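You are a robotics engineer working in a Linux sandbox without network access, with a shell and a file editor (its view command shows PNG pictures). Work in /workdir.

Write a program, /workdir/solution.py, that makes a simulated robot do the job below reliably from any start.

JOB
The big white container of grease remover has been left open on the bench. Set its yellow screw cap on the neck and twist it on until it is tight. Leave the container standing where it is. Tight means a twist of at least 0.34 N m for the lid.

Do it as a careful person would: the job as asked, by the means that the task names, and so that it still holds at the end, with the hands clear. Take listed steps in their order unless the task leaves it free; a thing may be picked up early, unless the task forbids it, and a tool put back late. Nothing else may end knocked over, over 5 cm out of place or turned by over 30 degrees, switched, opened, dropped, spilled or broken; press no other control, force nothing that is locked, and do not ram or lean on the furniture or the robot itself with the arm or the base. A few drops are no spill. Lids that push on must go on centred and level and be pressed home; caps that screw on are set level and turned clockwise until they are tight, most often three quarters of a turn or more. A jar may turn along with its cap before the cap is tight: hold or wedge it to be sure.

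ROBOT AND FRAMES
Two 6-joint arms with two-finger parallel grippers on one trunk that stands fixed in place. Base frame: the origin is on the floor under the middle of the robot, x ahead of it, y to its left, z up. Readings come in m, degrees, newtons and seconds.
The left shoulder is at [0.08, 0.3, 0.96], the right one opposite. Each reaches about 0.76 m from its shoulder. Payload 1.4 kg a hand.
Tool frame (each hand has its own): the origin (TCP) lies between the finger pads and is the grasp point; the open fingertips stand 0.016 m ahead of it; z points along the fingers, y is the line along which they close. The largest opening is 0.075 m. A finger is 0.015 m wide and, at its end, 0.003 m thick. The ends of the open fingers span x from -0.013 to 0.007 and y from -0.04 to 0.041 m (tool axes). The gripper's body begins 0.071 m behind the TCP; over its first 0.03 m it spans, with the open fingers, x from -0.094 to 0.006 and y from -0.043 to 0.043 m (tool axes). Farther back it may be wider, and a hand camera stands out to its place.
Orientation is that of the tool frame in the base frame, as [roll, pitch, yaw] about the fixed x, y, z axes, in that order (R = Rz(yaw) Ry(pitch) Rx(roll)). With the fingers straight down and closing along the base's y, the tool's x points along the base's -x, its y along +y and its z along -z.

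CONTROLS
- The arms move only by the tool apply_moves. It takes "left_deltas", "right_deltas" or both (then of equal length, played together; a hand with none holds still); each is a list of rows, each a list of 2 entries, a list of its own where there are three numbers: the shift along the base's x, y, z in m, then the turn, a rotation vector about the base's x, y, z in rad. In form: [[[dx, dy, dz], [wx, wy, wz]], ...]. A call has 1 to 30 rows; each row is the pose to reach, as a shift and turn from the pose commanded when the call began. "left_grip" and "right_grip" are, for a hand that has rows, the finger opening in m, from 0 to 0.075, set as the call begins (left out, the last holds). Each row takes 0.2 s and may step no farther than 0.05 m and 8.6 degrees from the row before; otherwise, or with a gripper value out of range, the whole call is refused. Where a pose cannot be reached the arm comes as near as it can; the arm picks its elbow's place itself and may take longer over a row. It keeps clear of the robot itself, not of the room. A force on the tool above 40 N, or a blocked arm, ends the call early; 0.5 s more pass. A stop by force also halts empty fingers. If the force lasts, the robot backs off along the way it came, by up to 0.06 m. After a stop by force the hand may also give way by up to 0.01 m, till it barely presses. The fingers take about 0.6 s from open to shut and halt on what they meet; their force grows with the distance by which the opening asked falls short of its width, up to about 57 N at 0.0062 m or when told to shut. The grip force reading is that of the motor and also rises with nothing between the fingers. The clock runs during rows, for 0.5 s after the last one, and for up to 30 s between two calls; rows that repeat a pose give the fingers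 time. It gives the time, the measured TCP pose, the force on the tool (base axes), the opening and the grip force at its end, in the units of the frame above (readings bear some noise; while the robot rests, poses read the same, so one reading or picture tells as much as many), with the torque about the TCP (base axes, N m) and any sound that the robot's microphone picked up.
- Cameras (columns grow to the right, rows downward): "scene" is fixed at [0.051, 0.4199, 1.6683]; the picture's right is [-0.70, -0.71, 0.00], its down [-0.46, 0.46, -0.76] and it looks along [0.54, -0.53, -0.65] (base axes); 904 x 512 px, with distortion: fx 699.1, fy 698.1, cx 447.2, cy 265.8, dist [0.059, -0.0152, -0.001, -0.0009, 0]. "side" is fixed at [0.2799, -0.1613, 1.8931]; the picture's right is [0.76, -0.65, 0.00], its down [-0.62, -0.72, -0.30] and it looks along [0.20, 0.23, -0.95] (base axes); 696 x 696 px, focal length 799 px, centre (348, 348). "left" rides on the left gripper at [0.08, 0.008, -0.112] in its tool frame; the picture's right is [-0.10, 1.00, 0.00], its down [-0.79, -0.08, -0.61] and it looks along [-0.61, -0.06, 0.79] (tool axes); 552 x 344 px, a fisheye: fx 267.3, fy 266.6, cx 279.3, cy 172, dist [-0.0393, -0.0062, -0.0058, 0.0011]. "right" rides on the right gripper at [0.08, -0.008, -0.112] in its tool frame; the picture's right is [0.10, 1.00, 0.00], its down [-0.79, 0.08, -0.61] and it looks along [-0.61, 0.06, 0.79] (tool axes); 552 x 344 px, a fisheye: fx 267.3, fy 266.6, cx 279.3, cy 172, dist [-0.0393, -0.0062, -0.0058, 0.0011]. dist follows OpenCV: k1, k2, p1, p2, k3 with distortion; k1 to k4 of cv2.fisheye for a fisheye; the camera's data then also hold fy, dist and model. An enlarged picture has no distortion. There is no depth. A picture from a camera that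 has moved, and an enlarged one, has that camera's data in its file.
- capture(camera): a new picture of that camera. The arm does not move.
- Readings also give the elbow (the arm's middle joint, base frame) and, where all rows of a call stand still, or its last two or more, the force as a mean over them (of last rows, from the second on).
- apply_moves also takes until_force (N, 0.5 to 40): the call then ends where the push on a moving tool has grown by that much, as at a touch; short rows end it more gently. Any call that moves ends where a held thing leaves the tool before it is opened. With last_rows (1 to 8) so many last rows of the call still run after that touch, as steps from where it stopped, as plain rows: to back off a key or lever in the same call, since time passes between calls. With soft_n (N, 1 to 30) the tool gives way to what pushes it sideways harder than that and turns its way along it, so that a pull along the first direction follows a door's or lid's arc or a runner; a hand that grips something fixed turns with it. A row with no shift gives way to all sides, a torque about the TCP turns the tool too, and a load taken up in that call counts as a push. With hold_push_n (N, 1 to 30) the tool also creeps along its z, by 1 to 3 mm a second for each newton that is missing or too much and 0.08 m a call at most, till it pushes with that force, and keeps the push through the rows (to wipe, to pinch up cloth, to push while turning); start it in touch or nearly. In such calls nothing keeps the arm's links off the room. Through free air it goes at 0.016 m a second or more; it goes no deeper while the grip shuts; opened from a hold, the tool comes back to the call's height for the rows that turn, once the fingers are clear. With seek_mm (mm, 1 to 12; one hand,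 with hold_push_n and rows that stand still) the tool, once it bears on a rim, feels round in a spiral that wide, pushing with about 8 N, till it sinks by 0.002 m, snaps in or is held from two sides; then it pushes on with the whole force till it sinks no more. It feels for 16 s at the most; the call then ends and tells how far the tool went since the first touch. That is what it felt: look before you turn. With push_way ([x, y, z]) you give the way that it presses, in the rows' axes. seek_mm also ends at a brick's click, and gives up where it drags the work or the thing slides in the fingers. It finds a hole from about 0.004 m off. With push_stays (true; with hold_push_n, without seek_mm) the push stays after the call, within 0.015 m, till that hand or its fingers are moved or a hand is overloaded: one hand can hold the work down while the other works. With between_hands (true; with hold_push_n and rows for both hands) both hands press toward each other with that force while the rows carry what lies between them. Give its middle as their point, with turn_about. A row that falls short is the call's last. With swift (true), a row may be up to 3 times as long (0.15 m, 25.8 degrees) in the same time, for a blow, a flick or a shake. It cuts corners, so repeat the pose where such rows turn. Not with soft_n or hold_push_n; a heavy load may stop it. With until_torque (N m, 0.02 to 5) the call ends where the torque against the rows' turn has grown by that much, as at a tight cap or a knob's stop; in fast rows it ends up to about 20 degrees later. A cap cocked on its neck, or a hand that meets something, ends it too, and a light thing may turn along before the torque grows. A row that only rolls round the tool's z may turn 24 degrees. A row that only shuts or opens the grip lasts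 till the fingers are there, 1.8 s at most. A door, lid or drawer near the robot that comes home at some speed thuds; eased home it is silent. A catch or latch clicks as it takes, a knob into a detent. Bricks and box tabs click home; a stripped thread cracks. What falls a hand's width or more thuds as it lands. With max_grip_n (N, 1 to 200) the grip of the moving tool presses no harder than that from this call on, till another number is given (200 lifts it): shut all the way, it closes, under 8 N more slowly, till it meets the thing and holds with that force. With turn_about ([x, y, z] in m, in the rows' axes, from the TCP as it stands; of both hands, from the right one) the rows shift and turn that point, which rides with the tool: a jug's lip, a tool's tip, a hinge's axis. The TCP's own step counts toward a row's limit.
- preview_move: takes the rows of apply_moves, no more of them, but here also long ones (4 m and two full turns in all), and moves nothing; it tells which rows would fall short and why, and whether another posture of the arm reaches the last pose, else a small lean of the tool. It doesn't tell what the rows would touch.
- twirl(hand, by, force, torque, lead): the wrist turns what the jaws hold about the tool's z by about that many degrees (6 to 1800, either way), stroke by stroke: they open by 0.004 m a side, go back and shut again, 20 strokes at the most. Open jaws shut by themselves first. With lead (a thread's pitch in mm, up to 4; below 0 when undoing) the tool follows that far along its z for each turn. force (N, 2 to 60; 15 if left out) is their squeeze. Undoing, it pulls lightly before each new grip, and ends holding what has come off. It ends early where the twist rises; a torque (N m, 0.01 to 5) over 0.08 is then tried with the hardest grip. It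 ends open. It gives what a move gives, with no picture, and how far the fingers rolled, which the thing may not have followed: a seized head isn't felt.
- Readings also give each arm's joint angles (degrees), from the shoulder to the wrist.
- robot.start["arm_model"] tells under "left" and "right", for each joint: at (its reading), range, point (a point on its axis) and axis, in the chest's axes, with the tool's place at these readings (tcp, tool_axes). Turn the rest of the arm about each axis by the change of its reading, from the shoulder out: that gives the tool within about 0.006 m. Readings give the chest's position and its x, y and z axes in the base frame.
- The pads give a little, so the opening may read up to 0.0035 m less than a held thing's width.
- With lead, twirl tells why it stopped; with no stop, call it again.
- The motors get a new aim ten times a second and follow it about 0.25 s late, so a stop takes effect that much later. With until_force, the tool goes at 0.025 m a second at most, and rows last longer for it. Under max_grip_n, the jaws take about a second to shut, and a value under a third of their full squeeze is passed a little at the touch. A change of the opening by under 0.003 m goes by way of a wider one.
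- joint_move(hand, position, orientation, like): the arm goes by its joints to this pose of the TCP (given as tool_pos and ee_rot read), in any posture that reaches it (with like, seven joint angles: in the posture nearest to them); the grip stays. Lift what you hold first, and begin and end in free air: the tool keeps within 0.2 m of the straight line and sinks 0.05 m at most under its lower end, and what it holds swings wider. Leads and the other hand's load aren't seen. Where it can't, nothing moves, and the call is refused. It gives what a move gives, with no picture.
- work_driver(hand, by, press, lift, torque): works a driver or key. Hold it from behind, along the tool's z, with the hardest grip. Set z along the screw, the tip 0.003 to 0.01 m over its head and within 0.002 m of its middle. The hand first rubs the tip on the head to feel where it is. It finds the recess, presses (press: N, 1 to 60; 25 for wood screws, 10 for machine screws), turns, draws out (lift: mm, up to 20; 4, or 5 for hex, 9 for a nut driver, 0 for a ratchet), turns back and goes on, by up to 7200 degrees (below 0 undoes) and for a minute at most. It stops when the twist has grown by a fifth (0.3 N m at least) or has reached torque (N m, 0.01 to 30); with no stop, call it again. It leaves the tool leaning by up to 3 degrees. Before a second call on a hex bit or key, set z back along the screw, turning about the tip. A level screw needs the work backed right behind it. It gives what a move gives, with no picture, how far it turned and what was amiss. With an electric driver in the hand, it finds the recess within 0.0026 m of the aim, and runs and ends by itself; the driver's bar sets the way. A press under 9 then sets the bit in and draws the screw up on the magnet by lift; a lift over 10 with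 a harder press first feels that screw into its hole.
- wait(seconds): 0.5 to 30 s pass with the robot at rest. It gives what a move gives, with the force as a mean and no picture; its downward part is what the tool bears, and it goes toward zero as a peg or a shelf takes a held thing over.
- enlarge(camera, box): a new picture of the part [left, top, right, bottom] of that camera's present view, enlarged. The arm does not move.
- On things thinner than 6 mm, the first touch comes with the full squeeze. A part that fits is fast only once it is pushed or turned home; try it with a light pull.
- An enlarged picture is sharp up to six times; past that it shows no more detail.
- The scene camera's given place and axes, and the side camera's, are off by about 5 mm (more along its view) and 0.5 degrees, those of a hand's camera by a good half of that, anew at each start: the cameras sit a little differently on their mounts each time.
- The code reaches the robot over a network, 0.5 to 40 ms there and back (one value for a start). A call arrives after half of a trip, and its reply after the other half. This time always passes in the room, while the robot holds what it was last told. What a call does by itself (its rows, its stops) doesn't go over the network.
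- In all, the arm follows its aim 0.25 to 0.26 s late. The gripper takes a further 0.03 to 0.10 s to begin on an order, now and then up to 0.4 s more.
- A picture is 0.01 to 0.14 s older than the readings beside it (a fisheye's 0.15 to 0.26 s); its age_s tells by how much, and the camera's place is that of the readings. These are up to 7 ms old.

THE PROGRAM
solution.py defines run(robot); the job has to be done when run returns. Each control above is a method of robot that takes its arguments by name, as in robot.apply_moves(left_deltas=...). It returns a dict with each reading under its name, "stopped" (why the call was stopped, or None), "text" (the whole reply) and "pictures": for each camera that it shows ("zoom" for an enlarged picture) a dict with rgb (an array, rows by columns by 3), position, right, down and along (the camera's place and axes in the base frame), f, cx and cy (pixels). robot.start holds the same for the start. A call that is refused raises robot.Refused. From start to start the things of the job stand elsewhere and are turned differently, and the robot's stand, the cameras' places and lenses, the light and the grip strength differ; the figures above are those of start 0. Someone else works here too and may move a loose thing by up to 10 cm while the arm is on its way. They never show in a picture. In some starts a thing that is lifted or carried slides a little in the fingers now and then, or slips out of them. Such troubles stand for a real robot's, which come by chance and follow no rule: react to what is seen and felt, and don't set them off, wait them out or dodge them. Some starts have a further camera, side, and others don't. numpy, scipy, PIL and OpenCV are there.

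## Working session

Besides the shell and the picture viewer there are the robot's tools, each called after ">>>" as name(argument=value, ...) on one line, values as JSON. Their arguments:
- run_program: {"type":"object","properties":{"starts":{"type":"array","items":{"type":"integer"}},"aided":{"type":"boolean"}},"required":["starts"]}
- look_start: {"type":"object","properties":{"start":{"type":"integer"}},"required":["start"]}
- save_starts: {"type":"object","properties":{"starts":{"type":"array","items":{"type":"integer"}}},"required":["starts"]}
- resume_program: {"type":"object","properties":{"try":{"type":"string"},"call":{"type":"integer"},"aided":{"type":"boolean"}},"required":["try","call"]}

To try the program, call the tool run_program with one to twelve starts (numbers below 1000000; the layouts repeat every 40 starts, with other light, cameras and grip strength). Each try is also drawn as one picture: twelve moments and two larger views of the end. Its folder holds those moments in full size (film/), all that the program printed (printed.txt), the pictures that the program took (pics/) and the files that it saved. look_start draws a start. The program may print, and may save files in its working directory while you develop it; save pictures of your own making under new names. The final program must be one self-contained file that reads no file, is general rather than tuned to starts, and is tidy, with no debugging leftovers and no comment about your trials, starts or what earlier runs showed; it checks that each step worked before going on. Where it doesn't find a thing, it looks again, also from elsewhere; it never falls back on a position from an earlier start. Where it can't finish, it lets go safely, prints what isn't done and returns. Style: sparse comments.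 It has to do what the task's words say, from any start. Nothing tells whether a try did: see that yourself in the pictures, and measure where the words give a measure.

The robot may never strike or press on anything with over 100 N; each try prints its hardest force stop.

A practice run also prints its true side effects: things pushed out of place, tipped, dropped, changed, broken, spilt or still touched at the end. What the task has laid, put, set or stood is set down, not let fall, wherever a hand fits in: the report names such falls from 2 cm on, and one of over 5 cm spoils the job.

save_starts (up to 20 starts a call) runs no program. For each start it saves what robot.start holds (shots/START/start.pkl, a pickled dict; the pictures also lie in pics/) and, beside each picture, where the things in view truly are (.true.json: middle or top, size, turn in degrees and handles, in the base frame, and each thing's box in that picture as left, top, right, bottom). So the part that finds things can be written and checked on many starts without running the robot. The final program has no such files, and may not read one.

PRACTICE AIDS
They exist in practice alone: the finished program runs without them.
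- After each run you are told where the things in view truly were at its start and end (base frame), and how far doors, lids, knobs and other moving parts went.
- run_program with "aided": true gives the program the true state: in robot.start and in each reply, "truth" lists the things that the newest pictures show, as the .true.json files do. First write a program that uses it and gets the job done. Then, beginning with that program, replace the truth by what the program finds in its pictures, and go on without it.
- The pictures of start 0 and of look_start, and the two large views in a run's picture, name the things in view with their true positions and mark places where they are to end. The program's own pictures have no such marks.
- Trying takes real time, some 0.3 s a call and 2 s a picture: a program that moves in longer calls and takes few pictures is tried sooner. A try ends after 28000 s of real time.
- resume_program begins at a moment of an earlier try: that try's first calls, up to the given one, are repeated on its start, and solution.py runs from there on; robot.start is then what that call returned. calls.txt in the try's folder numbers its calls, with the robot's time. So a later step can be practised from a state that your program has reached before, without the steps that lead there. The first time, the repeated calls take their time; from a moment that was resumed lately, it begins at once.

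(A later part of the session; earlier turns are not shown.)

```bash
cd /workdir; cat dev/x6.py dev/x7.py dev/t9.py dev/t13.py dev/t12.py dev/common.py; ls runs; ls runs/027_start5 | head -30
```

```text
def run(robot):
    job, e = restore(robot, "/workdir/runs/020_start5/seated.pkl")
    arm, yaw, pitch = job.arms[e["k"]], e["yaw"], e["pitch"]
    body = job.body
    def show(tag):
        o = body.readings
        q = arm.posture() - arm.offset
        L, J = TRUTH["lid"], TRUTH["grease"]
        print(f"{tag} t{o['time_s']:.0f} z{arm.pose()[0][2]:.4f} {_ypr(arm.pose()[1])} e{np.degrees(q[2]):.0f} d{np.degrees(arm.aim - q - arm.strain(arm.posture(), arm.effort)).round(1)} F{np.round(o['left_contact_force']).astype(int)} Mz{o['left_moment'][2]:.2f} rel{(L['yaw']-J['yaw'])%360:.0f} jug{J['centre'][:2]} y{J['yaw']} t{J['tilt']} z{L['centre'][2]}", o["stopped"] or "", o.get("heard") or "", flush=True)
    Body.dev = lambda self, arguments=None: _take(self.readings)
    global CAP_AHEAD
    CAP_AHEAD = 0.005
    arm.limits[2, 0] += np.radians(11); pitch = 1
    arm.relax(); arm.open()
    head = tail = job.sight_seated_cap(arm, *job.held_cap(arm))
    first, last = widest_stroke(arm, head[0], min(pitch, 5), 0.004)
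    print(first, last)
    def centre(at):
        return tail[0] + (head[0] - tail[0]) * (at - last) / (first - last)
    def arc(start, end):
        return [grip_pose(centre(at), at, pitch) for at in np.linspace(start, end, int(abs(end - start) / 6) + 2)]
    arm.glide(*arc(yaw, last), turn=7)
    at = last
    for stroke in range(12):
        tail = job.sight_seated_cap(arm, *tail)
        arm.glide(*arc(at, first), turn=7)
        head = job.sight_seated_cap(arm, *head)
        arm.glide(grip_pose(head[0], first, pitch)); show("at")
        print(arm.trim_height(head[0][2])); show("trim")
        arm.shut(); show("shut")
        place, axes = arm.pose()
        hold = (head[0] - place) @ axes
        shift = axes[:, 1] * -hold[1]
        hold[1] = 0
        at = bearing(axes[:, 1]) - 90
        risen = False
        while at > last:
            at = max(at - 7, last)
            axes = arm.pose()[1]
            axes = tool_axes(at, pitch) @ rot([0, 0, -np.arcsin(axes[2, 1])])
            arm.glide((centre(at) + shift - axes @ hold, axes), turn=7.5, effort=(5, 0.05)); show(f"  {at:.0f}")
            if arm.reading("moment")[2] > 0.24:
                risen = True
                break
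        if risen:
            body.still = False; body.settle(); show("rest")
            checkpoint(job, "risen", k=e["k"], head=head, tail=tail, first=first, last=last, pitch=pitch, at=at, shift=shift, hold=hold)
            return
        arm.relax(); arm.open(); show("open")
def run(robot):
    global CAP_AHEAD
    CAP_AHEAD = 0.005
    job, e = restore(robot, "/workdir/runs/026_start5/risen.pkl")
    arm, head, tail, first, last, pitch = job.arms[e["k"]], e["head"], e["tail"], e["first"], e["last"], e["pitch"]
    body = job.body
    def show(tag):
        o = body.readings
        q = arm.posture() - arm.offset
        L, J = TRUTH["lid"], TRUTH["grease"]
        print(f"{tag} z{arm.pose()[0][2]:.4f} {_ypr(arm.pose()[1])} d{np.degrees(arm.aim - q - arm.strain(arm.posture(), arm.effort)).round(1)} F{np.round(o['left_contact_force']).astype(int)} Mz{o['left_moment'][2]:.2f} rel{(L['yaw']-J['yaw'])%360:.0f} jug{J['centre'][:2]} y{J['yaw']} t{J['tilt']}", o["stopped"] or "", o.get("heard") or "", flush=True)
    Body.dev = lambda self, arguments=None: _take(self.readings)
    def centre(at):
        return tail[0] + (head[0] - tail[0]) * (at - last) / (first - last)
    def arc(start, end):
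        return [grip_pose(centre(at), at, pitch) for at in np.linspace(start, end, int(abs(end - start) / 6) + 2)]
    arm.relax(); arm.open()
    start = first - 5
    arm.glide(*arc(e["at"], start), turn=7)
    arm.trim_height(head[0][2]); arm.shut(); show("shut")
    place, axes = arm.pose()
    hold = (centre(start) - place) @ axes
    shift = axes[:, 1] * -hold[1]
    hold[1] = 0
    at = bearing(axes[:, 1]) - 90
    twist = 0.1
    for push, count in ((6.5, 12), (3, 4), (0, 5)):
        for _ in range(count):
            at -= 2
            axes = tool_axes(at, pitch) @ rot([0, 0, np.arcsin(arm.pose()[1][2, 1])])
            arm.glide((centre(at) + shift - axes @ hold, axes), effort=(push, twist)); show(f"p{push} {at:.0f} ff{twist:.2f}")
            twist = np.clip(0.4 * twist + 0.6 * (arm.reading("moment")[2] - 0.05), 0, 0.9)
    arm.relax(); arm.open(); show("open")
from V import *
log=lambda *a:None
class R: pass
Body.dev=lambda *a:None
for i in map(int,sys.argv[1:]) if len(sys.argv)>1 else range(40):
    s,T=load(i); r=R(); r.start=s; b=Body(r); A={k:Arm(b,k) for k in ('left','right')}; t=time.time()
    room=Room(); d=T.get('tool drawer'); room.edge=d['handles'][0][0]+.023 if d else .58; j=T['grease remover container']
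    room.mouth=np.r_[j['centre'][:2],MOUTH_Z]; room.yaw=j['yaw']; room.cap=np.array(T['lid']['centre'])
    o=f'{i:2d}'; P={k:capping_plan(room,a) for k,a in A.items()}; o+=' '+' '.join(f'{k[0]}:{w:.0f}/{p}' for k,(w,p) in P.items())
    k=max(P,key=lambda k:P[k][0]); a=A[k]; ph=P[k][1]; other=A['left' if k=='right' else 'right']
    m,y,_=best_grips(room,a,room.cap[None],[ph]); o+=f' direct {m[0]:.3f}'
    try:
        aa,tilt,y0,spot,y1=staging_plan(room,A.values(),a,ph); o+=f' {aa.side[0]} p{tilt} {y0-aa.facing(room.cap):.0f} {room.cap[1]:.2f}->{spot[1]:.2f}'
        oo=A['left' if aa.side=='right' else 'right']
        o+=f' r{len(level_route(room,aa,grip_pose(room.cap,y0,tilt,up=.03),grip_pose(spot,y1,tilt,up=.03),oo.balls(oo.rest)))}'
        m,y,_=best_grips(room,a,spot[None],[ph]); o+=f' m{m[0]:.3f}'
        path=level_route(room,a,grip_pose(spot,y[0],ph,up=.11),standoff_pose(room.mouth,a.facing(room.mouth),ph),other.balls(other.rest)); o+=f' route {len(path)}'
        W=watching_postures(room,other,a.facing(room.mouth),a.balls(path[::3]),[s['pictures'][c]['position'] for c in ('side','scene')]); 
        p,Rr=other.forward(W[0])[:2]; L=p+Rr@other.lens; v=room.mouth+.02*UP-L
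        o+=f' watch {len(W)} D{norm(v):.2f} el{np.degrees(np.arcsin(-unit(v)[2])):.0f} az{bearing(v)-a.facing(room.mouth):.0f} gap{room.gap(other.balls(W[0]),a.balls(path[::3])):.3f}'
        o+=f' {len(free_route(room,other,W[0],a.balls(a.rest)))}'
    except (Setback,IndexError) as e: o+=' '+str(e)
    print(o,round(time.time()-t,1),flush=True)
from V import *
for run,full,zoom,mouth in (('020_start9','045_left','046_zoom',[0.6344,-0.0496]),('018_start14','011_right',None,[0.6113,0.0857]),('018_start14','016_right','017_zoom',[0.6113,0.0857]),('020_start5','046_right','047_zoom',[0.7531,0.1026]),('018_start9','045_left','046_zoom',[0.6344,-0.0496])):
    P=f'/workdir/runs/{run}/pics/'; mouth=np.array(mouth)
    v=View(loadpic(P+full+'.png'),True); t=time.time()
    c=neck_candidates(v,mouth-.08,mouth+.08); print(run,[(round(l,2),m.round(3)) for l,m in c[:3]],v.project(c[0][1]).round(),round(time.time()-t,1))
    if zoom:
        z=View(loadpic(P+zoom+'.png'),True); t=time.time(); print('   ',fit_neck(z,c[0][1],.008),round(time.time()-t,1))
from V import *
log=lambda *a:None
class R: pass
Body.dev=lambda *a:None
for i in range(40):
    s,T=load(i); r=R(); r.start=s; b=Body(r); A={k:Arm(b,k) for k in ('left','right')}
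    room=Room(); d=T.get('tool drawer'); room.edge=d['handles'][0][0]+.023 if d else .58; j=T['grease remover container']
    room.mouth=np.r_[j['centre'][:2],MOUTH_Z]; room.yaw=j['yaw']
    o=f'{i:2d} {room.mouth[:2]} '
    k=min(A,key=lambda k:norm((room.mouth-A[k].points[0])[:2])); a=A[k]; f=a.facing(room.mouth)
    o+=f'{k[0]} D{norm((room.mouth-a.points[0])[:2]):.3f} h{(room.yaw-f+180)%360-180:4.0f} '
    for pitch in (-3,2,8):
        q,ok=a.solve(*grip_pose(room.mouth+CAP_SEATED*UP,f+np.array([0,15,25,35]),pitch))
        ys=np.arange(-25,26,5); qq,_=a.solve(*grip_pose(room.mouth+CAP_SEATED*UP,f+ys,pitch))
        B=a.balls(qq)[:,len(FINGER_BALLS):]
        o+=f'| p{pitch} {(np.degrees(q[:,2])*ok).round().astype(int)} gap{room.jug_gap(B,BALL_RADII[len(FINGER_BALLS):]).min()*1e3:.0f} '
    print(o)
import pickle, json, glob, numpy as np, cv2
def load(i):
    s=pickle.load(open(f'/workdir/shots/{i}/start.pkl','rb')); T={}
    for f in glob.glob(f'/workdir/shots/{i}/pics/*.true.json'):
        for t in json.load(open(f))['things']: T[t['name']]=t
    return s,T
def loadpic(f):
    c={k:(np.array(v) if isinstance(v,list) else v) for k,v in json.load(open(f[:-4]+'.json')).items()}
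    c['rgb']=cv2.imread(f)[:,:,::-1].copy(); return c
def project(c,P):
    d=np.asarray(P,float)-c['position']; x,y,z=d@c['right'],d@c['down'],d@c['along']
    k=c.get('dist')
    if c.get('model')=='fisheye':
        r=np.hypot(x,y)+1e-12; t=np.arctan2(r,z); s=t*(1+k[0]*t**2+k[1]*t**4+k[2]*t**6+k[3]*t**8)/r; x,y=x*s,y*s
    else:
        x,y=x/z,y/z
        if k is not None:
            r=x*x+y*y; s=1+k[0]*r+k[1]*r*r+k[4]*r**3
            x,y=x*s+2*k[2]*x*y+k[3]*(r+2*x*x),y*s+k[2]*(r+2*y*y)+2*k[3]*x*y
    return np.stack([c['cx']+c['f']*x,c['cy']+c.get('fy',c['f'])*y],-1)
def ortho(c,z,x0,x1,y0,y1,res):
    X,Y=np.meshgrid(np.arange(x1,x0,-res),np.arange(y1,y0,-res),indexing='ij')
    uv=project(c,np.stack([X,Y,np.full_like(X,z)],-1)).astype(np.float32)
    return cv2.remap(c['rgb'],uv[...,0],uv[...,1],cv2.INTER_LINEAR)
003_start0
004_start14
005_start14
005_start43
006_start14
006_start43
007_start14
008_start14
010_start14
011_start14
012_start14
013_start14
014_start14
015_start14
016_start14
017_start14
018_start14
018_start5
018_start9
019_start14
020_start5
020_start9
021_start5
022_start5
023_start5
024_start5
025_start5
026_start5
027_start5
calls.txt
film
film.png
printed.txt
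solution.py
```

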